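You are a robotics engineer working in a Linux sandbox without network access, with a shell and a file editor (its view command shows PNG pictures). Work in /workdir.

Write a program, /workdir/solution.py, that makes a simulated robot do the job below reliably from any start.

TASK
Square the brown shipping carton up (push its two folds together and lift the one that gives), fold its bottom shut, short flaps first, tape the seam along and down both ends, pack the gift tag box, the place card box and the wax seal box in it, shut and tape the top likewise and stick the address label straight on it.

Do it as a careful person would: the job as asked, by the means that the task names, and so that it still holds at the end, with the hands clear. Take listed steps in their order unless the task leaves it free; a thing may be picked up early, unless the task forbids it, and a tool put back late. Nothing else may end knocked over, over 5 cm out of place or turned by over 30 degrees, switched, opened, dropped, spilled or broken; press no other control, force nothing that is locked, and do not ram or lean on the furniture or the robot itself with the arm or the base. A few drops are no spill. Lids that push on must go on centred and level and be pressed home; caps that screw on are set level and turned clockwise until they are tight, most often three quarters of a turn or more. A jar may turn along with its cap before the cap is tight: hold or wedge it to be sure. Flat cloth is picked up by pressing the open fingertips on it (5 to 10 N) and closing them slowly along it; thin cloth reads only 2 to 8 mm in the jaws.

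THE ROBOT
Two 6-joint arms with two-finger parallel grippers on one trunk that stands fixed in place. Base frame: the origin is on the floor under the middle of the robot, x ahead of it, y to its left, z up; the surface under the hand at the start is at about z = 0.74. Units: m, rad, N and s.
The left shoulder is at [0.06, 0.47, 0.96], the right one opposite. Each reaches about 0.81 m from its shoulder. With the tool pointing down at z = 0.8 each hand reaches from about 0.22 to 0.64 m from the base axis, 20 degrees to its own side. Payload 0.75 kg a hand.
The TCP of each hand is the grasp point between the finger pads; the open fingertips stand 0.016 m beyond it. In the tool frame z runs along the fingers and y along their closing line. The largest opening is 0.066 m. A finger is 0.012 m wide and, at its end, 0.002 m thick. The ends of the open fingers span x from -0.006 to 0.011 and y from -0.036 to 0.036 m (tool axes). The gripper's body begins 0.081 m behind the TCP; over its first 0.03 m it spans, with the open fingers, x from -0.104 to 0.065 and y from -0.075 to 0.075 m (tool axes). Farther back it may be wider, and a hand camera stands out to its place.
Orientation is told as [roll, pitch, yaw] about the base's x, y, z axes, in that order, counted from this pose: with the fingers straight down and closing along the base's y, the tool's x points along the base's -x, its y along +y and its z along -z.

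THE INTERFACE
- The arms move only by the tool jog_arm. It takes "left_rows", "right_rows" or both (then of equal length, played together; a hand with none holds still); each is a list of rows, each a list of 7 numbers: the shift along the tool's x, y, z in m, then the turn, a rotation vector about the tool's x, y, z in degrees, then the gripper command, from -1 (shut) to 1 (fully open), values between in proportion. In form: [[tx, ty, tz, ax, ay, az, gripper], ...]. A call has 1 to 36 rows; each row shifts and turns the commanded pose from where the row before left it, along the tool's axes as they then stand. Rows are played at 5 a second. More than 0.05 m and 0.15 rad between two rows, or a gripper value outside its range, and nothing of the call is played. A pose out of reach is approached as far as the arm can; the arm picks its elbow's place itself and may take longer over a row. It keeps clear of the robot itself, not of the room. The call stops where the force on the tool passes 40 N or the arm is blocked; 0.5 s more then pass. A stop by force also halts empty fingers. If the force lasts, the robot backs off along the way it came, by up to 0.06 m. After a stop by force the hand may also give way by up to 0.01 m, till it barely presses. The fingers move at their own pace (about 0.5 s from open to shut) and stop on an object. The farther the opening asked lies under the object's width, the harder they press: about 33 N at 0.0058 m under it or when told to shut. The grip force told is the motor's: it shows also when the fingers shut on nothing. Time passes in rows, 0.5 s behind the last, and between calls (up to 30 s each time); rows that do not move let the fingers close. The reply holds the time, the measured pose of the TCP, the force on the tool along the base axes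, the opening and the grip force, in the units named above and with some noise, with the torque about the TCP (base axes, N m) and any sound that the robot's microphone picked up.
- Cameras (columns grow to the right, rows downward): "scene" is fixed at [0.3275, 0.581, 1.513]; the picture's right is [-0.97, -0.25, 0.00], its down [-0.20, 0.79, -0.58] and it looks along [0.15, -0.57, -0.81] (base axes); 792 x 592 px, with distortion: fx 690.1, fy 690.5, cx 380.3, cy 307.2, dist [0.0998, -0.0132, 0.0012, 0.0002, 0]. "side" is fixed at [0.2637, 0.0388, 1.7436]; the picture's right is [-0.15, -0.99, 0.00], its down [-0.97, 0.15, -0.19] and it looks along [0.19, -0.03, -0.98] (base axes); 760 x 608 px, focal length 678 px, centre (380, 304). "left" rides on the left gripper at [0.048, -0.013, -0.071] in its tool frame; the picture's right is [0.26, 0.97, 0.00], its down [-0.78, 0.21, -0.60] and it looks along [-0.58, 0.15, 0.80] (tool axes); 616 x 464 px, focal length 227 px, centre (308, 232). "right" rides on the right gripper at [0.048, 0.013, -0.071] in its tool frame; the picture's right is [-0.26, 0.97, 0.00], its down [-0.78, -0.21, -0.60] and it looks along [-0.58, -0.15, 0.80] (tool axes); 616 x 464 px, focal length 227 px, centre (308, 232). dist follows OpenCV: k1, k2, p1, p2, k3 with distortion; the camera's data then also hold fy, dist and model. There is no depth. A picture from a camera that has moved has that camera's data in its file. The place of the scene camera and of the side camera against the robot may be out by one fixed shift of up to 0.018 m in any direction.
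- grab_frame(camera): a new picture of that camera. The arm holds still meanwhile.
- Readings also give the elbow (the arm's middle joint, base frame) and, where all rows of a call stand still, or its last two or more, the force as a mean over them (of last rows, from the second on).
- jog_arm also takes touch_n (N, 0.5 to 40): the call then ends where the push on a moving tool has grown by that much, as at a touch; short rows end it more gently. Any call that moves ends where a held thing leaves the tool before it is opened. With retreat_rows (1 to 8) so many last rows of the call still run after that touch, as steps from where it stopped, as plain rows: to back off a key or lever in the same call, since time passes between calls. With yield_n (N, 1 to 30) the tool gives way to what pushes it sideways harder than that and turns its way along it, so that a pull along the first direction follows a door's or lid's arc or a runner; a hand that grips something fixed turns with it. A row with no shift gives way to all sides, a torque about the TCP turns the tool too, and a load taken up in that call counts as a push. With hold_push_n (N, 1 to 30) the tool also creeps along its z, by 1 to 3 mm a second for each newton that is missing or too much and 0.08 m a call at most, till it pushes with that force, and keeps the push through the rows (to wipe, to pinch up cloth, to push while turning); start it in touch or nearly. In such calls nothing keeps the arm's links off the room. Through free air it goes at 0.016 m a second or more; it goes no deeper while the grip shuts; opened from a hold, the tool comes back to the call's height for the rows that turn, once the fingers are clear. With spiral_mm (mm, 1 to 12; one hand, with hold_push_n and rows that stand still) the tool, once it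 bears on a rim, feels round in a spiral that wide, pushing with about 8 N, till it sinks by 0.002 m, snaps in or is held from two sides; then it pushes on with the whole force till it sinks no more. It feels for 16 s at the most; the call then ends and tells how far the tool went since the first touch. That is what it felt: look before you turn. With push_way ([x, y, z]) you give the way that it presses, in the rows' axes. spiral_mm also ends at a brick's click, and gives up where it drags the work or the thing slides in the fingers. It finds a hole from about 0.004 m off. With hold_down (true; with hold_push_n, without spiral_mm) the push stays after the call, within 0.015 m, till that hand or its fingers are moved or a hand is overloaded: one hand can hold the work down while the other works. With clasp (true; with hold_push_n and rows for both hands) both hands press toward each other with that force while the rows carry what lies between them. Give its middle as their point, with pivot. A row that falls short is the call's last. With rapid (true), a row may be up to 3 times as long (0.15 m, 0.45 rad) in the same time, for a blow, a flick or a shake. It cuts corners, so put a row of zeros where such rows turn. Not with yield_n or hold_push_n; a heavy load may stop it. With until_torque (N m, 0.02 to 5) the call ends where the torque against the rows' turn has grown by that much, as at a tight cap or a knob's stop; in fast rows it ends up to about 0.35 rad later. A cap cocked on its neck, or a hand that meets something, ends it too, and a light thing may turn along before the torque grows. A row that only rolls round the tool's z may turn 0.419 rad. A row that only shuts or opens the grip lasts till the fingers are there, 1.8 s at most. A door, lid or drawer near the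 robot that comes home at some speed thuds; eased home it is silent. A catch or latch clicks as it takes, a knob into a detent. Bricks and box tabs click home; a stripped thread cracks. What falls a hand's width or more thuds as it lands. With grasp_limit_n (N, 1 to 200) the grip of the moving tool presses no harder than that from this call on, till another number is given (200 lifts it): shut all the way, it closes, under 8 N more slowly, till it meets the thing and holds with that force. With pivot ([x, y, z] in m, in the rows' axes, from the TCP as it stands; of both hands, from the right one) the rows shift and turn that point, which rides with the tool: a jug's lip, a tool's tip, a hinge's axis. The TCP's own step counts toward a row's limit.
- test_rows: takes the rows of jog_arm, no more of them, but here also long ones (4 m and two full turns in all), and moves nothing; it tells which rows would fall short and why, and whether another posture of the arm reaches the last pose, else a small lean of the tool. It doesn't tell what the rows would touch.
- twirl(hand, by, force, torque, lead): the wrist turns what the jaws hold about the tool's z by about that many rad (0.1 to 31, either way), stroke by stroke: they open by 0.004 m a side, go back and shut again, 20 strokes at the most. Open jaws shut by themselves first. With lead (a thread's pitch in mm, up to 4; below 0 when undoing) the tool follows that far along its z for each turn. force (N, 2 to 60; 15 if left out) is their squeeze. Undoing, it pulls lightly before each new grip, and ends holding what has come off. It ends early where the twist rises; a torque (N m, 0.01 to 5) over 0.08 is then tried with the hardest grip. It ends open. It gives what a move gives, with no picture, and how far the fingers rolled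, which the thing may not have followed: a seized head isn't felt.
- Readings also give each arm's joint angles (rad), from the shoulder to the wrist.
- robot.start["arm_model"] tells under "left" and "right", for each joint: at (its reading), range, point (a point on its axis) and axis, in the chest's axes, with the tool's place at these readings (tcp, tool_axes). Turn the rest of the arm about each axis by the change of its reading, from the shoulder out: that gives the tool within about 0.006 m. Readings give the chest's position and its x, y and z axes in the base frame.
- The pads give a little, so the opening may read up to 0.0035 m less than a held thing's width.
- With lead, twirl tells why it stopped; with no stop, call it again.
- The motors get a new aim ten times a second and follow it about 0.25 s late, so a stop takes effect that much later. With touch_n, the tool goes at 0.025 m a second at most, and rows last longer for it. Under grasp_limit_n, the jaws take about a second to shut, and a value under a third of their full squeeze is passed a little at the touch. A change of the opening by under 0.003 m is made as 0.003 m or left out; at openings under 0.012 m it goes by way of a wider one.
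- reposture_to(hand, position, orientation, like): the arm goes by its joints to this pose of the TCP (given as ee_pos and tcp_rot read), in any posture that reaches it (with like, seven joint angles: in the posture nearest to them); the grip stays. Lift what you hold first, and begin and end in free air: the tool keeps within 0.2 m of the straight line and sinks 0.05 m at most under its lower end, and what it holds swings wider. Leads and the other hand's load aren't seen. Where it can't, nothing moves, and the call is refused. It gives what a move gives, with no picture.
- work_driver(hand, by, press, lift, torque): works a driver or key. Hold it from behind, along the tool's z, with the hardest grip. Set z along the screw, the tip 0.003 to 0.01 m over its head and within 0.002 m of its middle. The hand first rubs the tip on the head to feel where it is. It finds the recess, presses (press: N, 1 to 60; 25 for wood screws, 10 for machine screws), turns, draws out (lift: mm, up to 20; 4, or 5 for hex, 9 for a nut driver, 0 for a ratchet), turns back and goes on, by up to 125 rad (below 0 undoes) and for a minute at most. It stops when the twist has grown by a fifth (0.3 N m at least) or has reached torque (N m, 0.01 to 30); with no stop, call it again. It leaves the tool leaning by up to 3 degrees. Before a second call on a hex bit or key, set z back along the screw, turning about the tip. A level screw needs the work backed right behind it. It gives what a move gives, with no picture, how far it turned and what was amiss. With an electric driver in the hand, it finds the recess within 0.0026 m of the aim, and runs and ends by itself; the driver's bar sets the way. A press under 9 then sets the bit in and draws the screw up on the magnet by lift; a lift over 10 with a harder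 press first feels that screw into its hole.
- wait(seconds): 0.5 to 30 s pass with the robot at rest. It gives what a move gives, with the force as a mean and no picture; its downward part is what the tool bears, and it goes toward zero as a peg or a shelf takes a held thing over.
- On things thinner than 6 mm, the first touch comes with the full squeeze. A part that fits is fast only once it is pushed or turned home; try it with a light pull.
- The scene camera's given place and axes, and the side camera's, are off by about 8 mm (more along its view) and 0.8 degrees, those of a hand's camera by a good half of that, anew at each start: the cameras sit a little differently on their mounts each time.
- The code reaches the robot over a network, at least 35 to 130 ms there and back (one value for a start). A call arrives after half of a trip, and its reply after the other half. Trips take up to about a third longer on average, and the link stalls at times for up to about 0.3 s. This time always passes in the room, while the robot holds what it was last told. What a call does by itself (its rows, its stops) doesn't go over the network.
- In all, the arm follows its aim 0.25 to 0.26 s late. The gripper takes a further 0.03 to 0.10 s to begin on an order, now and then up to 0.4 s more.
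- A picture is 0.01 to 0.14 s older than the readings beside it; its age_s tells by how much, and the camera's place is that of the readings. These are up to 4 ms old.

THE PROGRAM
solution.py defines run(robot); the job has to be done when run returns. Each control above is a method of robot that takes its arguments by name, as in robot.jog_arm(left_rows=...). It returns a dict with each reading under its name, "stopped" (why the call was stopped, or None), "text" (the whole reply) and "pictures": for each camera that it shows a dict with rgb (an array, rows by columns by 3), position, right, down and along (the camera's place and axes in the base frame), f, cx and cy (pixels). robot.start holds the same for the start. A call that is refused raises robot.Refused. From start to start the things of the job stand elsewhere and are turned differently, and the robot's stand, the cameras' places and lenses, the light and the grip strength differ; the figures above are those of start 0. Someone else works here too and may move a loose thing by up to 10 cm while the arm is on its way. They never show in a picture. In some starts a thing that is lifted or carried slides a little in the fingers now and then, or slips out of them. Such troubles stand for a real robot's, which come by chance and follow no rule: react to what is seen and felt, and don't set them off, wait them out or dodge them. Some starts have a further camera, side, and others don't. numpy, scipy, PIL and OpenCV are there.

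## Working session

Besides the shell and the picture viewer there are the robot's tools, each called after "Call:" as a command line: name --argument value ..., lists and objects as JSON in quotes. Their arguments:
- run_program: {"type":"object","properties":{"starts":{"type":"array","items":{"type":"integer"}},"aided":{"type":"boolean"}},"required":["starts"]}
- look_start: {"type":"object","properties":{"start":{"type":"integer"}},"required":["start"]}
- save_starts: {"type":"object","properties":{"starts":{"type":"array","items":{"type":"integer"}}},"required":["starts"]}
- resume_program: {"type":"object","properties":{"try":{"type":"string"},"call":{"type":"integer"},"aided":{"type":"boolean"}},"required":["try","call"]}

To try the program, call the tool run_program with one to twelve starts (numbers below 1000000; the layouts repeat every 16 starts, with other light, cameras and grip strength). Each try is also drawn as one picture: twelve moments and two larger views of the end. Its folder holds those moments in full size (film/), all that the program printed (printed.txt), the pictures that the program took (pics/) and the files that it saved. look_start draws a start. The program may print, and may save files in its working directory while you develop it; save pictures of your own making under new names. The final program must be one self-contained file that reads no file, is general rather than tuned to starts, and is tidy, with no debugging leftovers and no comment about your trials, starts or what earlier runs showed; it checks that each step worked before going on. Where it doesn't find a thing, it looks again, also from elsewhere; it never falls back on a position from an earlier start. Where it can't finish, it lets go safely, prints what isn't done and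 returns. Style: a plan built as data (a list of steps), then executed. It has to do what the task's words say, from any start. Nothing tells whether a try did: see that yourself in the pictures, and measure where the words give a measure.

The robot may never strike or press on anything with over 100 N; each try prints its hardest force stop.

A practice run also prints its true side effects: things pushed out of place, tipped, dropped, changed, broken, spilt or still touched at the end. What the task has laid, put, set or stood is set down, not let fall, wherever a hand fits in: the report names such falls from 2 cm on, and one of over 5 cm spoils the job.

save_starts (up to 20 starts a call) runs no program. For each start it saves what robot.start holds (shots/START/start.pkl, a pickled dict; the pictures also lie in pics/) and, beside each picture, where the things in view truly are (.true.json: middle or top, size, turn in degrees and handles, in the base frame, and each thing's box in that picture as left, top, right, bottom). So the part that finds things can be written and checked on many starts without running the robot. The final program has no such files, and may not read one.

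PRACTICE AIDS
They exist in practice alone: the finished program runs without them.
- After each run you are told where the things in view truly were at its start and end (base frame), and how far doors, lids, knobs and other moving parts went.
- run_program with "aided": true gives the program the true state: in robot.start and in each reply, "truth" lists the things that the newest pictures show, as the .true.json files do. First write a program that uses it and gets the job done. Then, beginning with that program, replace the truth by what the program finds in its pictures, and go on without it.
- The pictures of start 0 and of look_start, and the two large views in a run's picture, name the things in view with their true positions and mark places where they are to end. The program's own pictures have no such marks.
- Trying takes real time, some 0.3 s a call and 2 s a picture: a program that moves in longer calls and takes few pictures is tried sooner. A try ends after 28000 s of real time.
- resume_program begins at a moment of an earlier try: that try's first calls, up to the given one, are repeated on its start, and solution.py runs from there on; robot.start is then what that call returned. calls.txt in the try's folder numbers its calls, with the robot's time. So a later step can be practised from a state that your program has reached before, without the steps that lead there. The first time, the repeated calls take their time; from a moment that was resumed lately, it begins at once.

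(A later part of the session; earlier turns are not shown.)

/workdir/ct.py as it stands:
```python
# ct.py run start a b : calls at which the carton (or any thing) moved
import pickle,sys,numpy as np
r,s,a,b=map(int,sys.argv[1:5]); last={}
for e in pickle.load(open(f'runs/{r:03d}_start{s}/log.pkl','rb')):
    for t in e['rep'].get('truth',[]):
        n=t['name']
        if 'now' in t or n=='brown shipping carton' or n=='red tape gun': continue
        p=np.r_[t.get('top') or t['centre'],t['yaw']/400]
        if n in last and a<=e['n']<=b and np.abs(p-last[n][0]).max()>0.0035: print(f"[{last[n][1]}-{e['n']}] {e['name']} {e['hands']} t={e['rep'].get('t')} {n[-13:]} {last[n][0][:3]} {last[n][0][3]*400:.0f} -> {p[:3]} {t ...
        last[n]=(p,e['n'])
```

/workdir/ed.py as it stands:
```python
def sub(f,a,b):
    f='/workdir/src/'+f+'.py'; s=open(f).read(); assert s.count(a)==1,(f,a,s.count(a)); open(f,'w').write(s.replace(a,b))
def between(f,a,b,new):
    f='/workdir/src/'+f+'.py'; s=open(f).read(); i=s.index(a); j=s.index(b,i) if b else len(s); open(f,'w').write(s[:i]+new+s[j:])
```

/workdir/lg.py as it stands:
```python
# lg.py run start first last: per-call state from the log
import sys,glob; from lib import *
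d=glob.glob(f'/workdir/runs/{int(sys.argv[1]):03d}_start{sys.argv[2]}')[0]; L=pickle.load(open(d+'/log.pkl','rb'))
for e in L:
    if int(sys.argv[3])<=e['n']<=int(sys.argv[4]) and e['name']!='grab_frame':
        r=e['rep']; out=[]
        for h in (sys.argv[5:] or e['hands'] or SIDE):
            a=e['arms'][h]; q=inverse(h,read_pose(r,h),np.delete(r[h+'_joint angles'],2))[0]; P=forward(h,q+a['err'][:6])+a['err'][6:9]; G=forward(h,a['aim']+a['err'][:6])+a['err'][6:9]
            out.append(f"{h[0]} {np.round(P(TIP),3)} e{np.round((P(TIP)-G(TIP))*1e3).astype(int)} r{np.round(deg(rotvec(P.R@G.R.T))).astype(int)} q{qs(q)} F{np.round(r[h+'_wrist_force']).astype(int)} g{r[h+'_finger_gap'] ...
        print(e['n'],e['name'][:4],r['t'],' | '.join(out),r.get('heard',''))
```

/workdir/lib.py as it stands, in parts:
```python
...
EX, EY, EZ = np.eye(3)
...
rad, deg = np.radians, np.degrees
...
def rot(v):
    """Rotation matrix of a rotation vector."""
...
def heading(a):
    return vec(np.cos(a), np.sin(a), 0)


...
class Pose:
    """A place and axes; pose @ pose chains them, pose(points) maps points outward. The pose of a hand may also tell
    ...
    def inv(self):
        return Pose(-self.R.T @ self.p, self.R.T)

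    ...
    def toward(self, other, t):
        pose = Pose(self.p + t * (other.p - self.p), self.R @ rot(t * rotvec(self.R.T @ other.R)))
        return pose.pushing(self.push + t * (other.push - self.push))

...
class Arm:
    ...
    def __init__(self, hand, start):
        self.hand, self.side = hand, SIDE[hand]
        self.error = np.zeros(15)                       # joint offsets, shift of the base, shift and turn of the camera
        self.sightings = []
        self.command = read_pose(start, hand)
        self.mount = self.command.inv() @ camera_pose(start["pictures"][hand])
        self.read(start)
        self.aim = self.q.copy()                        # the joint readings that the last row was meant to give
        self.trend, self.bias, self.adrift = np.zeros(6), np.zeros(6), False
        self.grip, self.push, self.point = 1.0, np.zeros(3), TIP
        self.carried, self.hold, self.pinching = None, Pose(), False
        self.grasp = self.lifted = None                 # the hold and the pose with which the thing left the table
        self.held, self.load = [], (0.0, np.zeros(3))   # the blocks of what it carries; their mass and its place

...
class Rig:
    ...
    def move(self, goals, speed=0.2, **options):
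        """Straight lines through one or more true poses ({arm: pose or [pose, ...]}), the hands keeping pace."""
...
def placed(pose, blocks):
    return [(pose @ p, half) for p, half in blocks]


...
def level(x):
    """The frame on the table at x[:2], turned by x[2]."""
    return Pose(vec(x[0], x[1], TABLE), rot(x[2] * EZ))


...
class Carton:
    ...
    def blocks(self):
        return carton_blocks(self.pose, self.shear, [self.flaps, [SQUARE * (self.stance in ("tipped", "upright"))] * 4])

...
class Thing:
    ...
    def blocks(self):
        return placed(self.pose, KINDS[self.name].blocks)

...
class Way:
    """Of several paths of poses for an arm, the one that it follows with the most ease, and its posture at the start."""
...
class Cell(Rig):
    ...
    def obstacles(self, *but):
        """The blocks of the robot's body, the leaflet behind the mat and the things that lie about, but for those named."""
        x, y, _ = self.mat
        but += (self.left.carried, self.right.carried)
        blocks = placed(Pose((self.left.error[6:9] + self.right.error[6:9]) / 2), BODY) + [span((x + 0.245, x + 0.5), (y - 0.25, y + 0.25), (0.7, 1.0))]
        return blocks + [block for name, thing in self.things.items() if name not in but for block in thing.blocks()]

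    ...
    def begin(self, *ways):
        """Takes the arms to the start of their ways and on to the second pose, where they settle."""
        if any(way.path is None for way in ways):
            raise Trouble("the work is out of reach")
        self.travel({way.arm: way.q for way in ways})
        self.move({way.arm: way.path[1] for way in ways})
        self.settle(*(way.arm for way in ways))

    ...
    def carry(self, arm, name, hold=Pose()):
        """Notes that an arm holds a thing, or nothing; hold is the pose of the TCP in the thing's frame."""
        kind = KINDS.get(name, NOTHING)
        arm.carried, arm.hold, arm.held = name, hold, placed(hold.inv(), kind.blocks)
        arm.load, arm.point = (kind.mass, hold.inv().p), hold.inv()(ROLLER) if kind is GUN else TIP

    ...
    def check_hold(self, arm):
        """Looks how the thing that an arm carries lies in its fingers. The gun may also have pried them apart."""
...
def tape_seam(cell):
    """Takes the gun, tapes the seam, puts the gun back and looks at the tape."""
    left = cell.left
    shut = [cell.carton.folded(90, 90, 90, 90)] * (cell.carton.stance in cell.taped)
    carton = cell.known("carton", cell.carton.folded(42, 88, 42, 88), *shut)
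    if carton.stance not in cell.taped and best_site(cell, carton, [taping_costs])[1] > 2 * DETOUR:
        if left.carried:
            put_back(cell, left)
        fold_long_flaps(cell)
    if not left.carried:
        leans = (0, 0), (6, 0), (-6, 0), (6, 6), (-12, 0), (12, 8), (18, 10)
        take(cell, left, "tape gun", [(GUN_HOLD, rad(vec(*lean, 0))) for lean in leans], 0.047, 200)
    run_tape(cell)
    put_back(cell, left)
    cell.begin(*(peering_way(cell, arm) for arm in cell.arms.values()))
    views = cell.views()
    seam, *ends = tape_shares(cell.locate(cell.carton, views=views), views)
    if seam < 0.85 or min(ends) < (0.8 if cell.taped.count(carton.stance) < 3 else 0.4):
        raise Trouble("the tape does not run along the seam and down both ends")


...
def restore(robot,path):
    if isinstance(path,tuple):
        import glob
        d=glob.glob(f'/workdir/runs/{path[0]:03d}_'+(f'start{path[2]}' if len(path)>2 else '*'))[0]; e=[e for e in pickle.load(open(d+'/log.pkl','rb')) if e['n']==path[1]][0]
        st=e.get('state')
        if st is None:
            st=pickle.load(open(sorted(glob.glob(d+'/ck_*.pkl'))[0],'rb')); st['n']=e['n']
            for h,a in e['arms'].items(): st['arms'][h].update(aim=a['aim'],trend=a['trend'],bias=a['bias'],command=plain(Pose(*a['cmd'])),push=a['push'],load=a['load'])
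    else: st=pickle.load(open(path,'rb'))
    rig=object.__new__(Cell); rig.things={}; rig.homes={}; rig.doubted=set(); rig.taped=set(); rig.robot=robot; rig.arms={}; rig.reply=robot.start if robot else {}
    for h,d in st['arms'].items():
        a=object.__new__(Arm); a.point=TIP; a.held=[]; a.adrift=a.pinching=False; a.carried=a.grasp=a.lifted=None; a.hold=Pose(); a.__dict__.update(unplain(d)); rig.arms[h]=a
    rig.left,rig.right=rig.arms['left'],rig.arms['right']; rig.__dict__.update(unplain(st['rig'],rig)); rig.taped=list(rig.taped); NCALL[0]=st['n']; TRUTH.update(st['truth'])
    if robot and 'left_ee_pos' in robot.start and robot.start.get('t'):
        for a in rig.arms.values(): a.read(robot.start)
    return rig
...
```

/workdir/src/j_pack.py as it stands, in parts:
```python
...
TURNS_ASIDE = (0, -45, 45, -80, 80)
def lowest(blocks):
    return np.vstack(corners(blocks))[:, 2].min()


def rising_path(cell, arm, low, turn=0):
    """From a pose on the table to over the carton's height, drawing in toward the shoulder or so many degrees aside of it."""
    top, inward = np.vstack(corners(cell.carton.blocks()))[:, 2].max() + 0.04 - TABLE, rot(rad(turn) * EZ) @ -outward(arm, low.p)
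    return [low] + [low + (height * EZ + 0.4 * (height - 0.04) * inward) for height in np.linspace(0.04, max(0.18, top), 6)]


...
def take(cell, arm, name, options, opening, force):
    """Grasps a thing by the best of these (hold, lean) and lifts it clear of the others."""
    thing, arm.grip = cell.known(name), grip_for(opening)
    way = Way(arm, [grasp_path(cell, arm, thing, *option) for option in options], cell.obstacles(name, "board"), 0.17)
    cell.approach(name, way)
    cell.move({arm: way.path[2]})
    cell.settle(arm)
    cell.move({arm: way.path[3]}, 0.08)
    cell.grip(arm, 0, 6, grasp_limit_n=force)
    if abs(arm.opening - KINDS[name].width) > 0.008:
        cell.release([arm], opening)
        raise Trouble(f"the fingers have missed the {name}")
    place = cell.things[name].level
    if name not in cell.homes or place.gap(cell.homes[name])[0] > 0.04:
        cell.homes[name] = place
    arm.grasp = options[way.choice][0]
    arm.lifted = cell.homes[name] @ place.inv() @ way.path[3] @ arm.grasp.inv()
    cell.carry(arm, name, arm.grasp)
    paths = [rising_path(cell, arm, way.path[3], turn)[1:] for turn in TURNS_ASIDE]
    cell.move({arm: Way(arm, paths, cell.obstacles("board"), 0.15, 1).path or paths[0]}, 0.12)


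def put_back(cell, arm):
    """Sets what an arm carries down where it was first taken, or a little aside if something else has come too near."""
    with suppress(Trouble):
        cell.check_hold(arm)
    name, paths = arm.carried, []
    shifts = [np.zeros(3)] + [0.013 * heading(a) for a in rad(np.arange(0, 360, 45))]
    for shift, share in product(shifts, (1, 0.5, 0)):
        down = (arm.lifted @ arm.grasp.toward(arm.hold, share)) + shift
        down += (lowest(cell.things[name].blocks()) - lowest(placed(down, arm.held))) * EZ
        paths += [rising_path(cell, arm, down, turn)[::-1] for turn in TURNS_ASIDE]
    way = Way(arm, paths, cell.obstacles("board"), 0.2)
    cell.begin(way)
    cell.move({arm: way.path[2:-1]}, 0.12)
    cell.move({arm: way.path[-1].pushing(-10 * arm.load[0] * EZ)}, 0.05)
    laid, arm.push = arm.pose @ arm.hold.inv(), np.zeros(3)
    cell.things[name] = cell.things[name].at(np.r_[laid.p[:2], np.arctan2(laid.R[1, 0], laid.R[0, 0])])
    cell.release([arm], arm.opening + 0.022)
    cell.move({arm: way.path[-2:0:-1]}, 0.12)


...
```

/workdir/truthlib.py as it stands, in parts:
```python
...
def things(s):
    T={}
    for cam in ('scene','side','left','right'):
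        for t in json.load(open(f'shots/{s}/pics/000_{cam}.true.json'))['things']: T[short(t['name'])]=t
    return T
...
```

```bash
cd /workdir; cat > t_ed.py <<'E'
from ed import *
sub('j_pack','''    arm.grasp = options[way.choice][0]
    arm.lifted = cell.homes[name] @ place.inv() @ way.path[3] @ arm.grasp.inv()
    cell.carry(arm, name, arm.grasp)
''','''    arm.taken = place.inv() @ way.path[3]
    cell.carry(arm, name, options[way.choice][0])
''')
between('j_pack','    """Sets what an arm carries down where','    cell.begin(way)\n    cell.move({arm: way.path[2:-1]}, 0.12)','''    """Sets what an arm carries down flat where it was first taken. For reach and room it may be shifted and turned a
    little, or else come down leaning as it was taken."""
    with suppress(Trouble):
        cell.check_hold(arm)
    name, paths = arm.carried, []
    thing, home = cell.things[name], cell.homes[name]
    flat = thing.level.inv() @ thing.pose @ arm.hold
    shifts = [np.zeros(3)] + [0.013 * heading(a) for a in rad(np.arange(0, 360, 45))]
    for share, turn, shift in product((0, 0.5, 1), (0, 13, -13), shifts):
        down = Pose(home.p + shift, rot(rad(turn) * EZ) @ home.R) @ flat.toward(arm.taken, share)
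        down += (lowest(thing.blocks()) - lowest(placed(down, arm.held))) * EZ
        paths += [rising_path(cell, arm, down, aside)[::-1] for aside in TURNS_ASIDE]
    way = Way(arm, paths, cell.obstacles("board"), 0.13)
''')
sub('c_rig','''        self.grasp = self.lifted = None                 # the hold and the pose with which the thing left the table
''','''        self.taken = None                               # the hand's pose as it took the thing, from where that lay
''')
sub('l_tape','(12, 8), (18, 10)','(12, 8), (18, 10), (24, 12), (30, 16)')
sub('z_dev','a.carried=a.grasp=a.lifted=None','a.carried=a.taken=None')
E
cat ed.py; python3 t_ed.py; sed -n 50,75p src/j_pack.py; grep -n -B3 -A6 "left the tool" runs/093_start107/out.txt runs/093_start109/out.txt | cut -c1-260; python3 lg.py 93 107 305 345 right; python3 ct.py 93 107 300 350
```

```text
def sub(f,a,b):
    f='/workdir/src/'+f+'.py'; s=open(f).read(); assert s.count(a)==1,(f,a,s.count(a)); open(f,'w').write(s.replace(a,b))
def between(f,a,b,new):
    f='/workdir/src/'+f+'.py'; s=open(f).read(); i=s.index(a); j=s.index(b,i) if b else len(s); open(f,'w').write(s[:i]+new+s[j:])

def put_back(cell, arm):
    """Sets what an arm carries down flat where it was first taken. For reach and room it may be shifted and turned a
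    little, or else come down leaning as it was taken."""
    with suppress(Trouble):
        cell.check_hold(arm)
    name, paths = arm.carried, []
    thing, home = cell.things[name], cell.homes[name]
    flat = thing.level.inv() @ thing.pose @ arm.hold
    shifts = [np.zeros(3)] + [0.013 * heading(a) for a in rad(np.arange(0, 360, 45))]
    for share, turn, shift in product((0, 0.5, 1), (0, 13, -13), shifts):
        down = Pose(home.p + shift, rot(rad(turn) * EZ) @ home.R) @ flat.toward(arm.taken, share)
        down += (lowest(thing.blocks()) - lowest(placed(down, arm.held))) * EZ
        paths += [rising_path(cell, arm, down, aside)[::-1] for aside in TURNS_ASIDE]
    way = Way(arm, paths, cell.obstacles("board"), 0.13)
    cell.begin(way)
    cell.move({arm: way.path[2:-1]}, 0.12)
    cell.move({arm: way.path[-1].pushing(-10 * arm.load[0] * EZ)}, 0.05)
    laid, arm.push = arm.pose @ arm.hold.inv(), np.zeros(3)
    cell.things[name] = cell.things[name].at(np.r_[laid.p[:2], np.arctan2(laid.R[1, 0], laid.R[0, 0])])
    cell.release([arm], arm.opening + 0.022)
    cell.move({arm: way.path[-2:0:-1]}, 0.12)


def box_hold(name):
    """The hold on a box that has the fingertips 0.042 m beyond the carton's middle when the box lies near its far wall."""
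runs/093_start107/out.txt-69-[309]   seen_inside True
runs/093_start107/out.txt-70---- 12 pack the wax seal box [call 310 t=483.1]
runs/093_start107/out.txt-71-[316]   spot wax seal box [ 0.555  -0.3757  0.7666] -15.5 s=0.81 d=[2. 0.]
runs/093_start107/out.txt:72:[321] STOP stopped in row 5 (right hand): the held thing left the tool; the commanded pose is now the measured one
runs/093_start107/out.txt:73:[321] TROUBLE a move was cut short: stopped in row 5 (right hand): the held thing left the tool; the commanded pose is now the measured one @play:534<glide:546<move:560<take:1695
runs/093_start107/out.txt-74-[327]   spot upright [ 0.4162 -0.019 ] [-70.1  88.5   2.8   0.6   0.7   0.9] s=0.72 d=[ 2. -4.]
runs/093_start107/out.txt-75-[331]   spot wax seal box [ 0.5504 -0.3744  0.7697] -14.5 s=0.76 d=[-5.  1.]
runs/093_start107/out.txt-76-[337]   spot wax seal box [ 0.5517 -0.3744  0.7669] -14.1 s=0.85 d=[ 1. -0.]
runs/093_start107/out.txt-77-[344]   check_hold [-0.0002  0.0025  0.0219] [ 0.2 -0.  -0.5] gap 0.0441 s=0.75
runs/093_start107/out.txt-78-[350]   spot upright [ 0.4158 -0.0163] [-70.6  86.4   2.2  -0.3   1.4  -0.1] s=0.70 d=[-0.  3.]
runs/093_start107/out.txt-79-[356]   seen_inside True
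--
runs/093_start109/out.txt-89---- 12 pack the wax seal box [call 387 t=593.3]
runs/093_start109/out.txt-90-[391]   spot wax seal box [ 0.5171 -0.4071  0.7649] 61.9 s=0.85 d=[-1.  0.]
runs/093_start109/out.txt-91-[397]   spot wax seal box [ 0.5158 -0.4058  0.7653] 61.4 s=0.90 d=[-1.  1.]
runs/093_start109/out.txt:92:[402] STOP stopped in row 5 (right hand): the held thing left the tool; the commanded pose is now the measured one
runs/093_start109/out.txt:93:[402] TROUBLE a move was cut short: stopped in row 5 (right hand): the held thing left the tool; the commanded pose is now the measured one @play:534<glide:546<move:560<take:1695
runs/093_start109/out.txt-94-[408]   spot upright [0.3761 0.0237] [-85.2  88.4   0.4  -2.    0.6   5.4] s=0.77 d=[ 2. -4.]
runs/093_start109/out.txt-95-[412]   spot wax seal box [ 0.514  -0.4049  0.7648] 66.0 s=0.79 d=[-2.  1.]
runs/093_start109/out.txt-96-[418]   spot wax seal box [ 0.5123 -0.4037  0.7653] 66.4 s=0.91 d=[-2.  1.]
runs/093_start109/out.txt-97-[425]   check_hold [0.0006 0.0036 0.0181] [-0.5 -0.1  0.1] gap 0.0437 s=0.79
runs/093_start109/out.txt-98-[431]   spot upright [0.3742 0.0266] [-85.   90.3   0.6  -4.9  -0.7   4.1] s=0.72 d=[-2.  3.]
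runs/093_start109/out.txt-99-[437]   seen_inside True
305 jog_ 476.8 r [0.443 0.03  0.83 ] e[-2  0 -2] r[0 0 0] q[50 41 75  3 31 40] F[-1 -2  3] g53.4 
306 jog_ 478.7 r [0.44  0.049 0.776] e[ 2 -1  3] r[ 0 -1  0] q[52 49 72  1 26 43] F[-2 -3  6] g53.4 
307 jog_ 479.9 r [0.44  0.05  0.776] e[3 0 4] r[ 1 -1  0] q[52 49 72  1 25 42] F[-1 -1  6] g59.4 
308 jog_ 481.3 r [0.447 0.029 0.828] e[ 2 -1 -4] r[0 0 0] q[50 41 75  4 31 39] F[ 9 11 -5] g59.4 
310 jog_ 483.1 r [ 0.454 -0.     0.963] e[-1  0 -7] r[0 0 0] q[49 32 64 -1 55 38] F[ 1  0 -5] g59.4 
311 jog_ 486.5 r [ 0.529 -0.377  0.882] e[1 0 0] r[ 1  0 -1] q[ -2  24  93  33  58 -85] F[12  0 -3] g66.1 
312 jog_ 487.5 r [ 0.556 -0.37   0.815] e[1 1 1] r[1 0 0] q[ -1  35  88  35  52 -89] F[-10   0   3] g66.1 
313 jog_ 488.4 r [ 0.556 -0.371  0.813] e[ 1  0 -1] r[0 0 0] q[ -1  35  88  34  52 -88] F[-5  0  1] g66.1 
317 jog_ 489.6 r [ 0.558 -0.371  0.81 ] e[1 0 1] r[ 0 -1  0] q[ -1  35  88  34  51 -88] F[-8  0  2] g66.1 
318 jog_ 490.3 r [ 0.556 -0.37   0.809] e[-1  1 -1] r[0 0 0] q[ -1  36  88  34  52 -89] F[-11   0   2] g66.1 
319 jog_ 491.5 r [ 0.555 -0.369  0.773] e[-1  1 -2] r[0 0 0] q[ -1  39  89  36  48 -92] F[ 1 -1  4] g66.1 
320 jog_ 494.7 r [ 0.554 -0.37   0.771] e[-2  1 -3] r[0 0 0] q[ -1  40  89  36  48 -92] F[3 0 5] g44.1 
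321 jog_ 497.4 r [ 0.535 -0.374  0.856] e[  45   10 -127] r[0 1 0] q[ -1  28  91  32  57 -86] F[-2  0  0] g17.4 
322 jog_ 498.6 r [ 0.537 -0.375  0.862] e[ 2 -1  6] r[ 0 -1  0] q[ -1  27  91  32  57 -86] F[ 2  0 -6] g28.7 
323 jog_ 501.8 r [ 0.262 -0.214  1.053] e[ 1 -2  3] r[ 0 -1  0] q[ 49 -24 116   2  62   2] F[6 5 3] g28.7 
324 repo 502.6 r [ 0.259 -0.214  1.052] e[-2 -2  2] r[ 0 -1  0] q[ 49 -24 116   3  62   2] F[1 1 2] g28.7 
328 jog_ 505.9 r [ 0.307 -0.42   1.051] e[-2  3  1] r[0 0 1] q[  6 -37 124   4  67   0] F[7 1 4] g28.7 
332 jog_ 509.4 r [ 0.523 -0.375  0.882] e[-2  0 -1] r[0 0 0] q[ -2  23  93  32  59 -86] F[-10   0   1] g65.5 
333 jog_ 510.3 r [ 0.55  -0.371  0.815] e[-1 -2  0] r[0 0 0] q[ -1  34  89  34  53 -90] F[-10   0   3] g65.5 
334 jog_ 511.1 r [ 0.554 -0.37   0.815] e[ 2 -1 -1] r[0 0 0] q[ -1  35  88  33  52 -89] F[-10   1   2] g65.5 
338 jog_ 512.2 r [ 0.554 -0.37   0.81 ] e[ 1  0 -1] r[0 0 0] q[ -1  35  88  33  52 -89] F[-10   0   2] g65.5 
339 jog_ 513.0 r [ 0.553 -0.368  0.81 ] e[ 0  2 -1] r[0 0 0] q[ -1  35  88  34  53 -90] F[12  0 -4] g65.5 
340 jog_ 514.1 r [ 0.552 -0.367  0.776] e[-1  2  0] r[0 0 0] q[ -1  39  89  36  49 -93] F[2 0 3] g65.5 
341 jog_ 517.3 r [ 0.551 -0.367  0.773] e[-2  2 -3] r[0 0 0] q[ -1  39  89  36  49 -93] F[ 3 -1  4] g44.1 
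342 jog_ 520.3 r [ 0.485 -0.38   0.984] e[-2  2 -1] r[0 0 0] q[ -3  10  92  29  72 -80] F[ 1  1 -7] g44.1 
345 jog_ 523.6 r [ 0.454 -0.003  0.974] e[-3  3 -1] r[0 0 1] q[49 31 63 -1 56 37] F[ -9 -12  -3] g44.1 
[303-304] jog_arm ['right'] t=476.0 lace card box [ 0.443 -0.021  0.942] -70 -> [0.43  0.011 0.832] -71.0
[305-306] jog_arm ['right'] t=478.7 lace card box [0.429 0.012 0.829] -71 -> [0.426 0.031 0.774] -70.0
[306-307] jog_arm ['right'] t=479.9 lace card box [0.426 0.031 0.774] -70 -> [0.425 0.034 0.762] -70.0
[341-342] jog_arm ['right'] t=520.3 wax seal box [ 0.558 -0.385  0.766] -14 -> [ 0.493 -0.397  0.977] -14.0
[344-345] jog_arm ['right'] t=523.6 wax seal box [ 0.493 -0.397  0.977] -14 -> [ 0.458 -0.015  0.968] -70.0
[345-346] jog_arm ['right'] t=524.4 wax seal box [ 0.458 -0.015  0.968] -70 -> [ 0.459 -0.015  0.944] -70.0
```

```bash
cd /workdir; grep -H "STOP.*left the tool" runs/*/out.txt | cut -c1-110; grep -c "seen_inside" runs/*/out.txt | grep -v ":0" | tr '\n' ' '; grep -n "check_hold.*gap 0.04\|check_hold.*gap 0.05" runs/08[3-9]*/out.txt runs/093*/out.txt | cut -c6-130; python3 lg.py 93 109 398 403 right; grep -n "BOXES\|mass\|Kind(" src/d_models.py
```

```text
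runs/081_start25/out.txt:[571] STOP stopped in row 5 (left hand): the held thing left the tool; the commanded 
runs/093_start107/out.txt:[321] STOP stopped in row 5 (right hand): the held thing left the tool; the commande
runs/093_start109/out.txt:[402] STOP stopped in row 5 (right hand): the held thing left the tool; the commande
runs/071_start3/out.txt:1 runs/072_start3/out.txt:3 runs/073_start12/out.txt:3 runs/073_start15/out.txt:3 runs/081_start24/out.txt:3 runs/081_start25/out.txt:3 runs/081_start28/out.txt:3 runs/081_start30/out.txt:3 runs/081_start31/out.txt:3 runs/082_start40/out.txt:3 runs/082_start41/out.txt:3 runs/082_start44/out.txt:3 runs/082_start46/out.txt:3 runs/082_start47/out.txt:3 runs/082_start52/out.txt:3 runs/086_start101/out.txt:3 runs/086_start106/out.txt:3 runs/086_start97/out.txt:3 runs/086_start98/out.txt:3 runs/093_start100/out.txt:3 runs/093_start101/out.txt:3 runs/093_start107/out.txt:3 runs/093_start109/out.txt:3 runs/093_start38/out.txt:3 runs/093_start97/out.txt:3 086_start101/out.txt:75:[346]   check_hold [-0.0005  0.0122  0.0167] [-0.1  0.  -0.1] gap 0.049 s=0.65
086_start101/out.txt:81:[375]   check_hold [-0.0001  0.0216  0.0183] [ 0.6  0.  -0. ] gap 0.0534 s=0.53
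086_start101/out.txt:87:[404]   check_hold [0.0001 0.001  0.021 ] [-0.6 -0.  -0.1] gap 0.0439 s=0.71
086_start106/out.txt:73:[340]   check_hold [0.0002 0.0163 0.0189] [ 1.4 -0.  -0.2] gap 0.049 s=0.79
086_start106/out.txt:79:[369]   check_hold [0.0005 0.0216 0.0168] [ 1.  -0.   0.1] gap 0.0533 s=0.56
086_start106/out.txt:85:[398]   check_hold [-0.      0.002   0.0191] [-0.1 -0.  -0. ] gap 0.0438 s=0.79
086_start97/out.txt:60:[282]   check_hold [-0.0023  0.0138  0.0156] [0.7 0.1 0.1] gap 0.049 s=0.79
086_start97/out.txt:68:[324]   check_hold [-0.0011  0.0223  0.0157] [-2.8 -0.2 -0.1] gap 0.0534 s=0.77
086_start97/out.txt:73:[349]   check_hold [-0.0013  0.0021  0.0193] [-0.6  0.   0.1] gap 0.0439 s=0.83
086_start98/out.txt:58:[277]   check_hold [ 0.0008 -0.0146  0.0208] [   0.    -1.7 -180. ] gap 0.0487 s=0.82
086_start98/out.txt:63:[302]   check_hold [ 0.0011 -0.0186  0.0186] [   0.2   -2.3 -179.6] gap 0.053 s=0.69
086_start98/out.txt:68:[327]   check_hold [-0.0016  0.0018  0.0181] [-0.7  0.   0.2] gap 0.0436 s=0.69
093_start100/out.txt:58:[300]   check_hold [0.0009 0.0128 0.0206] [-0.1  0.   0.2] gap 0.049 s=0.79
093_start100/out.txt:63:[329]   check_hold [ 0.0005 -0.0215  0.019 ] [  0.1   5.  179.9] gap 0.0534 s=0.69
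093_start100/out.txt:68:[358]   check_hold [ 0.0018 -0.0006  0.0185] [ -0.3   0.6 179.9] gap 0.0439 s=0.71
093_start101/out.txt:72:[364]   check_hold [0.0001 0.0152 0.016 ] [-2.7  0.1 -0.4] gap 0.049 s=0.77
093_start101/out.txt:78:[398]   check_hold [-0.0013  0.0223  0.02  ] [ 3.4  0.1 -0.9] gap 0.0536 s=0.67
093_start101/out.txt:84:[432]   check_hold [0.0009 0.0018 0.0183] [ 0.2  0.1 -0.5] gap 0.0439 s=0.72
093_start107/out.txt:62:[271]   check_hold [-0.0003  0.0139  0.0203] [ 0.  -0.  -0.7] gap 0.049 s=0.83
093_start107/out.txt:67:[297]   check_hold [-0.0007  0.0232  0.0184] [-0.7  0.  -0.2] gap 0.0534 s=0.83
093_start107/out.txt:77:[344]   check_hold [-0.0002  0.0025  0.0219] [ 0.2 -0.  -0.5] gap 0.0441 s=0.75
093_start109/out.txt:80:[344]   check_hold [ 0.0011 -0.014   0.0175] [   0.     1.4 -179.9] gap 0.0488 s=0.88
093_start109/out.txt:86:[374]   check_hold [0.0017 0.0232 0.0148] [ 0.2 -0.1  0.2] gap 0.053 s=0.81
093_start109/out.txt:97:[425]   check_hold [0.0006 0.0036 0.0181] [-0.5 -0.1  0.1] gap 0.0437 s=0.79
093_start38/out.txt:57:[280]   check_hold [-0.0007  0.0166  0.0168] [-0.   0.1  0.2] gap 0.0488 s=0.79
093_start38/out.txt:62:[309]   check_hold [-0.0006  0.0234  0.0165] [-1.1 -0.  -0.6] gap 0.0532 s=0.88
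093_start38/out.txt:67:[338]   check_hold [-0.0008  0.002   0.0183] [-0.2 -0.  -0.2] gap 0.0437 s=0.79
093_start97/out.txt:69:[367]   check_hold [-0.0027  0.014   0.0141] [0.2 0.1 0.1] gap 0.049 s=0.82
093_start97/out.txt:75:[397]   check_hold [-0.0016  0.0238  0.0109] [-1.9 -0.3  0.1] gap 0.0534 s=0.80
093_start97/out.txt:83:[445]   check_hold [-0.0018  0.0021  0.0148] [1.  0.2 0. ] gap 0.0439 s=0.79
398 jog_ 606.0 r [ 0.511 -0.403  0.804] e[ 0  0 -2] r[0 0 0] q[   0   42   76   11   84 -159] F[-2  0  2] g65.9 
399 jog_ 606.8 r [ 0.51  -0.403  0.806] e[-1  1  0] r[0 0 0] q[   0   42   76   12   84 -159] F[13 -1 -4] g65.9 
400 jog_ 608.0 r [ 0.51  -0.402  0.77 ] e[-1  2 -1] r[0 0 0] q[   0   46   77   12   80 -160] F[-1  0  2] g65.9 
401 jog_ 610.8 r [ 0.509 -0.401  0.769] e[-3  3 -2] r[0 0 0] q[   0   46   77   12   80 -160] F[-6  0  2] g43.7 
402 jog_ 613.2 r [ 0.494 -0.405  0.85 ] e[  49    8 -129] r[0 0 0] q[   0   35   79   11   88 -158] F[ 0  1 -1] g2.1 
403 jog_ 614.4 r [ 0.498 -0.405  0.858] e[4 0 8] r[ 0 -1  0] q[   0   35   79   11   88 -158] F[ 2  0 -5] g29.1 
273:    how surely so, the turns at which it is sought, its width in the fingers and its mass."""
275:    def __init__(self, parts=(), patches=(), blocks=(), height=0.0, loose=0.001, yaws=range(-180, 180, 20), width=0.0, mass=0.0):
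277:        self.yaws, self.width, self.mass = rad(yaws), width, mass
289:    return Kind([(tinted_edge, corners([block]))], [(is_tinted, filling)], [block], size[2] / 2 + 0.005, 0.004,
297:GUN = Kind([(red_edge, [drum(0.038, 0.0255)]), (red_edge, corners(HANDLE_PIECES)), (amber_edge, [drum(0.0538, -0.0255, 0.0255)])],
301:           0.029, width=0.021, mass=0.4)
305:FEEDER = Kind([(dark_edge, corners([HOUSING])), (white_edge, corners([SHEET]))],
308:NOTHING = Kind()
309:BOXES = ("gift tag box", "place card box", "wax seal box")
310:KINDS = {"tape gun": GUN, "label feeder": FEEDER, "board": Kind(blocks=[span((-0.11, 0.11), (-0.11, 0.11), (0, 0.008))]),
311:         "label": Kind([(white_edge, corners([(Pose(), SHEET[1])]))]),
```

```bash
cd /workdir; grep -n -B6 -A10 "not stayed folded" runs/093_start38/out.txt | cut -c1-200; cat tr.py; python3 tr.py 93 38 355 385 | cut -c1-220; python3 lg.py 93 38 355 385 | cut -c1-250
```

```text
67-[338]   check_hold [-0.0008  0.002   0.0183] [-0.2 -0.  -0.2] gap 0.0437 s=0.79
68-[345]   spot upright [ 0.3471 -0.1017] [-55.   90.3  -0.1   1.    0.4  -0.2] s=0.80 d=[0. 0.]
69-[351]   seen_inside True
70---- 13 fold the top's short flaps [call 352 t=509.5]
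71-[359]   spot upright [ 0.3466 -0.102 ] [-54.7  89.7   1.    1.4   1.5  -0.5] s=0.72 d=[-1. -0.]
72-[367]   spot upright [ 0.3469 -0.1033] [-54.1  90.1   0.9   6.6   0.7   7.3] s=0.81 d=[ 0. -1.]
73:[367] TROUBLE the short flaps have not stayed folded @fold_short_flaps:1856
74-[372]   spot upright [ 0.3468 -0.1033] [-54.1  90.    1.    8.2   0.6   7.4] s=0.81 d=[-0. -0.]
75-[379]   spot upright [ 0.3471 -0.1034] [-54.3  89.9   0.9   9.8   0.    7. ] s=0.75 d=[ 0. -0.]
76-[387]   spot upright [ 0.3491 -0.1045] [-54.7  90.    0.9  49.4   0.7  51.2] s=0.80 d=[ 2. -1.]
77---- 14 fold the top's long flaps [call 387 t=552.9]
78-[394]   spot upright [ 0.3496 -0.1048] [-54.6  89.8   1.3  48.9   1.2  48.2] s=0.82 d=[ 0. -0.]
79-[415]   best_site [0.441 0.01 ] -75 gain 186.7
80-[425]   spot upright [0.4412 0.0083] [-80.5  90.   42.   88.   40.   88. ] s=0.80 d=[ 0. -2.]
81---- 15 tape the top [call 425 t=624.2]
82-[425]   best_site [0.427 0.01 ] -75 gain 5.7
83-[432]   spot upright [0.441  0.0091] [-80.5  90.2  41.3  88.   39.7  87.9] s=0.73 d=[-0.  1.]
import sys,glob; from lib import *
run,st,a,b=map(int,sys.argv[1:5])
d=glob.glob(f'/workdir/runs/{run:03d}_start{st}')[0]; L=pickle.load(open(d+'/log.pkl','rb'))
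last=None
for e in L:
    if a<=e['n']<=b:
        T={short(t['name']):t for t in e['rep'].get('truth',[])}
        c=T.get('C_inside'); g=T.get('red_tape_gun')
        s=' '.join(map(str,[c and (c['top'],c['yaw']),'gun',g and (g['centre'],g['yaw']),' '.join(f"{k[2:].replace('_flap','').replace('_bottom','B').replace('_top','T').replace('_wall','W').replace('front','f').replace('back','b').replace('left','l').replace('right','r')}={v['now']:.0f}" for k,v in sorted(T.items()) if 'now' in v and abs(v['now'])>3),e['rep'].get('heard','')]))
        if s!=last: print(e['n'],s)
        last=s
355 None gun None bB=90 bW=90 fB=90 lB=90 lW=90 rB=90 rW=90 
357 ([0.343, -0.104, 0.748], -55.0) gun None bW=90 fB=90 lB=90 lW=90 rB=90 rW=90 
360 ([0.344, -0.106, 0.748], -54.0) gun None bB=90 bW=90 lB=90 lT=96 lW=90 rB=90 rT=100 rW=90 
362 ([0.344, -0.105, 0.748], -54.0) gun None bW=90 fB=90 lB=90 lT=54 lW=90 rB=90 rT=57 rW=90 
363 ([0.344, -0.105, 0.748], -54.0) gun None bB=90 bW=90 lB=90 lT=54 lW=90 rT=57 rW=90 
373 ([0.344, -0.105, 0.748], -54.0) gun None bW=90 fB=90 lB=90 lT=54 lW=90 rB=90 rT=57 rW=90 
380 ([0.346, -0.107, 0.748], -55.0) gun None bB=90 bW=90 lB=90 lT=96 lW=90 rB=90 rT=97 rW=90 
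382 ([0.346, -0.107, 0.748], -55.0) gun None bW=90 fB=90 lB=90 lT=56 lW=90 rB=90 rT=57 rW=90 
383 ([0.346, -0.107, 0.748], -55.0) gun None bB=90 bW=90 lB=90 lT=56 lW=90 rT=57 rW=90 
355 jog_ 516.9 l [0.275 0.006 0.88 ] e[2 2 1] r[0 0 0] q[  69   16  119 -108   13  120] F[ 3 -8 -4] g0.0 | r [ 0.422 -0.207  0.879] e[1 0 0] r[0 0 0] q[  16   32   90   46   81 -126] F[-9 -3  2] g0.0 
360 jog_ 520.9 l [ 0.311 -0.058  0.832] e[-3 -2  6] r[-1 -1  0] q[ 66  33  93 -21  19  31] F[-6 14 11] g0.0 | r [ 0.385 -0.154  0.827] e[ 6 -6  2] r[ 0  0 -1] q[  28   31   97   42   63 -119] F[ 4 -2 13] g0.0 
361 wait 524.5 l [ 0.312 -0.058  0.832] e[-3 -2  6] r[-1 -1 -1] q[ 66  33  93 -21  19  30] F[-6 16 12] g0.0 | r [ 0.385 -0.155  0.827] e[ 6 -7  2] r[ 0  0 -1] q[  28   31   97   42   63 -119] F[ 4 -3 14] g0.0 
362 jog_ 526.4 l [ 0.303 -0.036  0.904] e[2 1 1] r[0 0 0] q[ 67  21  98 -19  23  29] F[  4 -10  -4] g0.0 | r [ 0.391 -0.165  0.904] e[-1  1  0] r[0 0 0] q[  26   25   92   41   74 -115] F[-1  0 -7] g0.0 
363 jog_ 529.9 l [0.236 0.124 1.051] e[1 3 1] r[0 0 0] q[ 62 -11 104   3  63  -2] F[ 4 -8  1] g0.0 | r [ 0.209 -0.28   1.053] e[1 1 3] r[0 0 0] q[ 54 -41 126  -1  69   2] F[4 4 5] g0.0 
368 jog_ 532.5 l [0.237 0.122 1.048] e[ 2  2 -2] r[0 0 0] q[ 62 -10 104   3  63  -1] F[-3  6 -3] g0.0 | r [ 0.209 -0.28   1.053] e[1 1 3] r[1 0 0] q[ 54 -41 126  -1  69   3] F[2 3 3] g0.0 
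373 jog_ 538.2 l [0.266 0.007 0.921] e[-2  1 -1] r[0 0 0] q[ 70  10 117 -65  14  77] F[-1 -1  3] g0.0 | r [ 0.425 -0.213  0.924] e[ 0 -1  0] r[0 0 0] q[  16   29   86   45   87 -121] F[-12  -3   0] g0.0 
374 jog_ 539.4 l [ 0.274 -0.003  0.881] e[-1  1  0] r[0 0 0] q[ 70  17 116 -93  12 105] F[-3  6  2] g0.0 | r [ 0.418 -0.202  0.882] e[0 0 0] r[0 0 0] q[  17   32   90   46   81 -125] F[2 0 4] g0.0 
375 jog_ 540.2 l [ 0.276 -0.004  0.882] e[1 0 1] r[0 0 0] q[ 69  17 116 -92  13 104] F[-3  7  2] g0.0 | r [ 0.418 -0.203  0.88 ] e[ 0 -1 -2] r[0 0 0] q[  17   32   90   46   81 -125] F[ 0 -1  3] g0.0 
380 jog_ 544.0 l [ 0.318 -0.056  0.831] e[4 2 6] r[0 0 0] q[ 66  33  92 -21  20  31] F[-8 17 14] g0.0 | r [ 0.38  -0.151  0.829] e[ 0 -2  3] r[ 0  1 -1] q[  29   31   97   42   63 -119] F[ 0 -3 18] g0.0 
381 wait 547.6 l [ 0.319 -0.056  0.831] e[4 2 6] r[0 0 0] q[ 66  33  92 -21  20  31] F[-7 16 13] g0.0 | r [ 0.38  -0.152  0.828] e[ 0 -2  3] r[ 0  1 -1] q[  29   31   97   42   63 -118] F[-1 -3 19] g0.0 
382 jog_ 549.4 l [ 0.302 -0.039  0.905] e[1 1 1] r[0 0 0] q[ 67  22  97 -20  24  30] F[ 4 -9 -4] g0.0 | r [ 0.394 -0.167  0.903] e[ 0  1 -1] r[0 0 0] q[  26   25   92   41   75 -115] F[-1  0 -7] g0.0 
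383 jog_ 552.9 l [0.236 0.119 1.052] e[ 1 -1  2] r[0 0 0] q[ 62 -10 103   3  63  -2] F[ 4 -8  0] g0.0 | r [ 0.209 -0.279  1.052] e[1 2 2] r[ 0 -1  0] q[ 55 -41 126  -2  68   3] F[3 4 5] g0.0 
```

```bash
cd /workdir; cat src/d_models.py | sed -n 1,270p
```

```text
# ---------------------------------------------------------------- colours

def is_card(f):
    return (f[..., 1] < -0.05) & (f[..., 1] > -0.33) & (f[..., 2] > 0.08) & (f[..., 2] - f[..., 1] > 0.2)


def is_tape(f):
    return (f[..., 2] > 0.42) & (f[..., 1] < -0.12) & (f[..., 2] > -1.25 * f[..., 1])


def is_carton(f):
    return is_card(f) | is_tape(f)


def is_red(f):
    return (f[..., 1] < -0.33) & (f[..., 2] < -0.4 * f[..., 1]) & (f[..., 2] > -0.08)


def is_amber(f):
    return (f[..., 1] < -0.15) & (f[..., 2] > 0.28) & (f[..., 2] > -1.1 * f[..., 1])


def is_dark(f):
    return (f[..., 0] < -0.45) & (np.abs(f[..., 1]) < 0.13) & (f[..., 2] < 0.08) & (f[..., 2] > -0.3)


def is_white(f):
    return (f[..., 0] > -0.3) & (np.abs(f[..., 1]) < 0.1) & (np.abs(f[..., 2]) < 0.12)


def tint(f, hue):
    """How strongly a colour shows that hue: about 1 on it, 0 on grey and on other hues."""
    along, across = f[..., 1:] @ hue / (hue @ hue), f[..., 1:] @ (hue[::-1] * (1, -1)) / (hue @ hue)
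    return np.maximum(0, along - 2 * np.maximum(0, np.abs(across) - 0.12 * along))


def red_edge(inner, outer):
    return is_red(inner) & ~is_red(outer)


def amber_edge(inner, outer):
    return is_amber(inner) & (outer[..., 2] - outer[..., 1] < 0.6 * (inner[..., 2] - inner[..., 1]))


def card_edge(inner, outer):
    return is_carton(inner) & ((outer[..., 2] - outer[..., 1] < 0.16) | ((outer[..., 1] < -0.36) & ~is_tape(outer)))


def dark_edge(inner, outer):
    return is_dark(inner) & ((outer[..., 0] - inner[..., 0] > 0.4) | (np.abs(outer[..., 1]) > 0.2))


def white_edge(inner, outer):
    return is_white(inner) & ((inner[..., 0] - outer[..., 0] > 0.35) | (norm(outer[..., 1:] - inner[..., 1:], axis=-1) > 0.15))


# ---------------------------------------------------------------- fitting models to pictures

CORNERS = np.array([[x, y, z] for x in (-1, 1) for y in (-1, 1) for z in (-1, 1)], float)
NEAR, WIDE = (0.01, 0.005, 0.003), (0.02, 0.01, 0.005, 0.003)       # how far edges are sought, round by round


def span(x, y, z):
    """The block, a pose and half sizes, between so much and so much on each axis."""
    low, high = np.array([x, y, z], float).T
    return Pose((low + high) / 2), (high - low) / 2


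def placed(pose, blocks):
    return [(pose @ p, half) for p, half in blocks]


def corners(blocks):
    return [pose(CORNERS * half) for pose, half in blocks]


def surface(blocks, step):
    """Points spread over the middle planes of flat blocks."""
    def spread(half):
        return np.linspace(-half + 0.003, half - 0.003, max(2, round(2 * half / step)))

    return np.vstack([pose(table_grid(spread(half[0]), spread(half[1]), 0).reshape(-1, 3)) for pose, half in blocks])


def drum(radius, *heights):
    """The corners of a disc or a cylinder about the z axis."""
    return np.array([radius * heading(a) + z * EZ for z in heights for a in np.arange(0, 2 * np.pi, np.pi / 16)])


def level(x):
    """The frame on the table at x[:2], turned by x[2]."""
    return Pose(vec(x[0], x[1], TABLE), rot(x[2] * EZ))


def outline(view, solids, step):
    """Points on the outline that convex solids show together. Each lies between two of their corners, counted through
    all solids: returns these, how far between them, and the place and the outward normal in the picture."""
    mask, ends, parts, first = view.hidden.copy(), [np.zeros((0, 2), int)], [np.zeros(0)], 0
    for solid in solids:
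        if view.depth(solid).min() > 0.005:
            hull = view.cover(solid, mask)
            hull = np.r_[hull, hull[0]]
            way = np.r_[0, np.cumsum(norm(np.diff(solid[hull], axis=0), axis=1))]
            edge, part = np.divmod(np.interp(np.arange(step / 2, way[-1], step), way, np.arange(len(hull))), 1)
            ends.append(first + np.column_stack([hull[edge.astype(int)], hull[edge.astype(int) + 1]]))
            parts.append(part)
        first += len(solid)
    ends, parts, points = np.vstack(ends), np.concatenate(parts)[:, None], np.vstack(solids)
    a, b = points[ends[:, 0]], points[ends[:, 1]]
    uv = view.project(a + parts * (b - a))
    along = view.project(a + (parts + 0.01) * (b - a)) - uv
    n = along[:, ::-1] * (1, -1) / (norm(along, axis=1, keepdims=True) + 1e-12)
    free = view.inside(uv, 4) & (view.sample(uv + 2 * n, mask) + view.sample(uv + 4 * n, mask) + view.sample(uv - 3 * n, view.hidden) == 0)
    return ends[free], parts[free], uv[free], n[free]


def edge_marks(view, uv, n, reach, gate):
    """Which of these edge points are found in the picture, and where. gate(inner, outer) tells an edge by its colours."""
    d, f, seen = view.profile(uv, n, reach + 2.5, view.stack)
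    seen &= view.sample(uv[:, None] + d[None, :, None] * n[:, None], view.hidden) == 0
    good = gate(f[:, :-10, :3], f[:, 10:, :3]) & seen[:, :-10] & seen[:, 10:]
    slope = norm(f[:, 6:-4, 3:] - f[:, 4:-6, 3:], axis=-1)
    off, height = peak(d[5:-5], slope * good / (1 + (d[5:-5] / (1.5 * reach)) ** 2))
    return height > 4, uv + off[:, None] * n


def fit_outline(views, model, x0, spread, reaches, step):
    """Fits model(x), a list of (gate, convex solids), to the views. Returns x and the share of its outline that was found."""
    x, spread, marks = np.array(x0, float), np.asarray(spread) + 1e-6, []

    def misses(x):
        points = [np.vstack(solids) for _, solids in model(x)]
        return np.concatenate([((view.project(points[k][ends[:, 0]] * (1 - parts) + points[k][ends[:, 1]] * parts) - uv) * n).sum(1) / px
                               for view, k, ends, parts, uv, n, px in marks])

    for reach in reaches:
        marks, offered = [], 8
        for k, (gate, solids) in enumerate(model(x)):
            for view in views:
                ends, parts, uv, n = outline(view, solids, step)
                if len(ends):
                    px = float(np.clip(round(reach * view.f[0] / np.median(view.depth(np.vstack(solids)[ends[:, 0]]))), 2, 30))
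                    found, uv = edge_marks(view, uv, n, px, gate)
                    marks.append((view, k, ends[found], parts[found], uv[found], n[found], max(0.6, px / 5)))
                    offered += len(ends)
        if sum(len(mark[2]) for mark in marks) < 8:
            return np.array(x0, float), 0.0
        x = x0 + least_squares(lambda y: np.r_[0.6 * soften(misses(x0 + y * spread)), y], (x - x0) / spread, max_nfev=15).x * spread
    return x, np.sum(np.abs(misses(x)) < 1.5) / offered


def agreement(views, test, points):
    """For each point, the mean over the views of: 1 where its colour passes the test, 0 where it is unseen, else -0.3."""
    total = 0
    for view in views:
        if test not in view.maps:
            view.maps[test] = cv2.GaussianBlur(np.float32((1.3 * test(view.stack[..., :3]) - 0.3) * (view.hidden == 0)), (0, 0), 1.5)
        uv = view.project(points)
        total = total + view.sample(uv, view.maps[test]) * view.inside(uv) * (view.depth(points) > 0.02)
    return total / len(views)


def coverage(views, test, solids):
    """By how many square metres the colours that pass the test outweigh the others where the solids show."""
    total = 0.0
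    for view in views:
        shown = view.behind(solids).hidden > view.hidden
        total += (2.0 * test(view.stack[shown][:, :3]) - 1).sum() * (view.depth(np.vstack(solids)).mean() / view.f[0]) ** 2
    return total


def search(views, patches, places, yaws):
    """For each yaw, the score and the place and yaw near it at which patches, [(colour test, points)], fall best on their colours."""
    def best(places, yaw):
        scores = np.mean([agreement(views, test, places[:, None] + points @ rot(yaw * EZ).T).mean(1) for test, points in patches], 0)
        return scores.max(), np.r_[places[scores.argmax(), :2], yaw]

    for score, x in sorted((best(places, yaw) for yaw in yaws), key=lambda found: -found[0])[:6]:
        for size in (1, 0.5, 0.25):
            shifts = np.arange(-2, 3) * 0.008 * size
            near = table_grid(x[0] + shifts, x[1] + shifts, TABLE).reshape(-1, 3)
            score, x = max((best(near, x[2] + k * rad(6) * size) for k in (0, -1, 1)), key=lambda found: found[0])
        yield score, x


def find(views, guesses, places):
    """Looks for a thing, in any of the guessed states, at these places. Returns the best fit and its support."""
    found = [(score, guess.at(x)) for guess in guesses for score, x in search(views, guess.patches(), places, guess.yaws)]
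    return max((thing.fitted(views, WIDE) for _, thing in sorted(found, key=lambda f: -f[0])[:6]), key=lambda fit: fit[1])


# ---------------------------------------------------------------- the carton

LENGTH, WIDTH, HEIGHT, CARD, FLAP = 0.21, 0.15, 0.091, 0.0035, 0.076
END, SQUARE = LENGTH / 2 + CARD, np.pi / 2


def carton_blocks(pose, shear, flaps):
    """The carton's walls and flaps. Its frame lies in the middle of the first wall's inner face: x toward the second
    wall, y along the creases, z into the carton. shear is 90 degrees when square; flaps[end][wall] is 0 for a flap in
    line with its wall and 90 degrees for a shut one."""
    side = WIDTH * vec(np.cos(shear), 0, np.sin(shear))
    creases = [-LENGTH / 2 * EX, LENGTH / 2 * EX, LENGTH / 2 * EX + side, -LENGTH / 2 * EX + side]
    blocks = []
    for k in range(4):
        a, b = creases[k], creases[(k + 1) % 4]
        x = unit(b - a)
        z = vec(-x[2], 0, x[0])
        wall = pose @ Pose((a + b) / 2 - CARD / 2 * z, np.column_stack([x, EY, z]))
        wide, high = (LENGTH / 2, HEIGHT / 2) if k % 2 == 0 else (WIDTH / 2, HEIGHT / 2 - 0.004)
        blocks.append((wall, vec(wide, high, CARD / 2)))
        for end, sign in enumerate((-1, 1)):
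            flap = wall @ Pose(sign * high * EY, rot(sign * flaps[end][k] * EX)) @ Pose(sign * FLAP / 2 * EY)
            blocks.append((flap, vec(wide - (0.002 if k % 2 == 0 else 0.005), FLAP / 2, CARD / 2)))
    return blocks


class Carton:
    """Where and how the carton is. It is "lying" on a long wall, "upturned" on its top flaps, "tipped" on a long wall
    with its bottom shut, or "upright". x holds its place, the heading of its length, its shear and the angles of the four
    flaps that are toward the robot or up: lower or near, right, upper or far, and left."""
    name, yaws = "carton", rad(np.arange(-130, -29, 20))

    def __init__(self, stance, x):
        self.stance, self.x = stance, np.r_[x, np.zeros(8 - len(x))]
        self.shear, self.flaps = self.x[3], self.x[4:]
        self.level = level(self.x)                      # on the table, under the lower wall's or the carton's middle
        self.u, self.w = self.level.R[:, 0], self.level.R[:, 1]
        rim = HEIGHT + (FLAP if stance == "upturned" else CARD / 2)
        self.top = self.level.p + (rim + CARD / 2) * EZ
        if stance in ("lying", "tipped"):
            self.pose = self.level + CARD * EZ
        else:
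            half = WIDTH / 2 * vec(np.cos(self.shear), np.sin(self.shear), 0)
            self.pose = self.level @ Pose((rim - HEIGHT / 2) * EZ - half, rot(-SQUARE * EX))

    def at(self, x):
        return Carton(self.stance, np.r_[x[:3], self.x[3:]])

    def sheared(self, degrees):
        return Carton(self.stance, np.r_[self.x[:3], rad(degrees), self.flaps])

    def folded(self, *degrees):
        return Carton(self.stance, np.r_[self.x[:4], rad(degrees)])

    def blocks(self):
        return carton_blocks(self.pose, self.shear, [self.flaps, [SQUARE * (self.stance in ("tipped", "upright"))] * 4])

    def patches(self):
        return [(is_carton, self.level.inv()(surface(self.blocks(), 0.04)))]

    def feet(self):
        """The points on its near side that have to be over the table."""
        return self.level([(k * 0.07, {"lying": -0.125, "tipped": -0.09}.get(self.stance, -0.06), 0) for k in (-1, 1)])

    def hinge(self, k):
        """Standing: the frame in the middle of a flap's crease, with x into the carton and z up."""
        wall, half = self.blocks()[3 * k]
        return Pose(wall(-half[1] * EY), aim(EZ, wall.R[:, 2]))

    def fitted(self, views, reaches=NEAR):
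        """The carton near this one whose outline fits the views best, and how much of its outline was found."""
        loose = np.where(self.flaps > rad(80), 0.01, np.where(self.flaps > rad(20), 0.2, 0.06))
        x, support = fit_outline(views, lambda x: [(card_edge, corners(Carton(self.stance, x).blocks()))], self.x,
                                 np.r_[0.01, 0.01, 0.1, 0.1 if self.shear > rad(8) else 0.02, loose], reaches, 0.008)
        return Carton(self.stance, x), support


# ---------------------------------------------------------------- the other things
```

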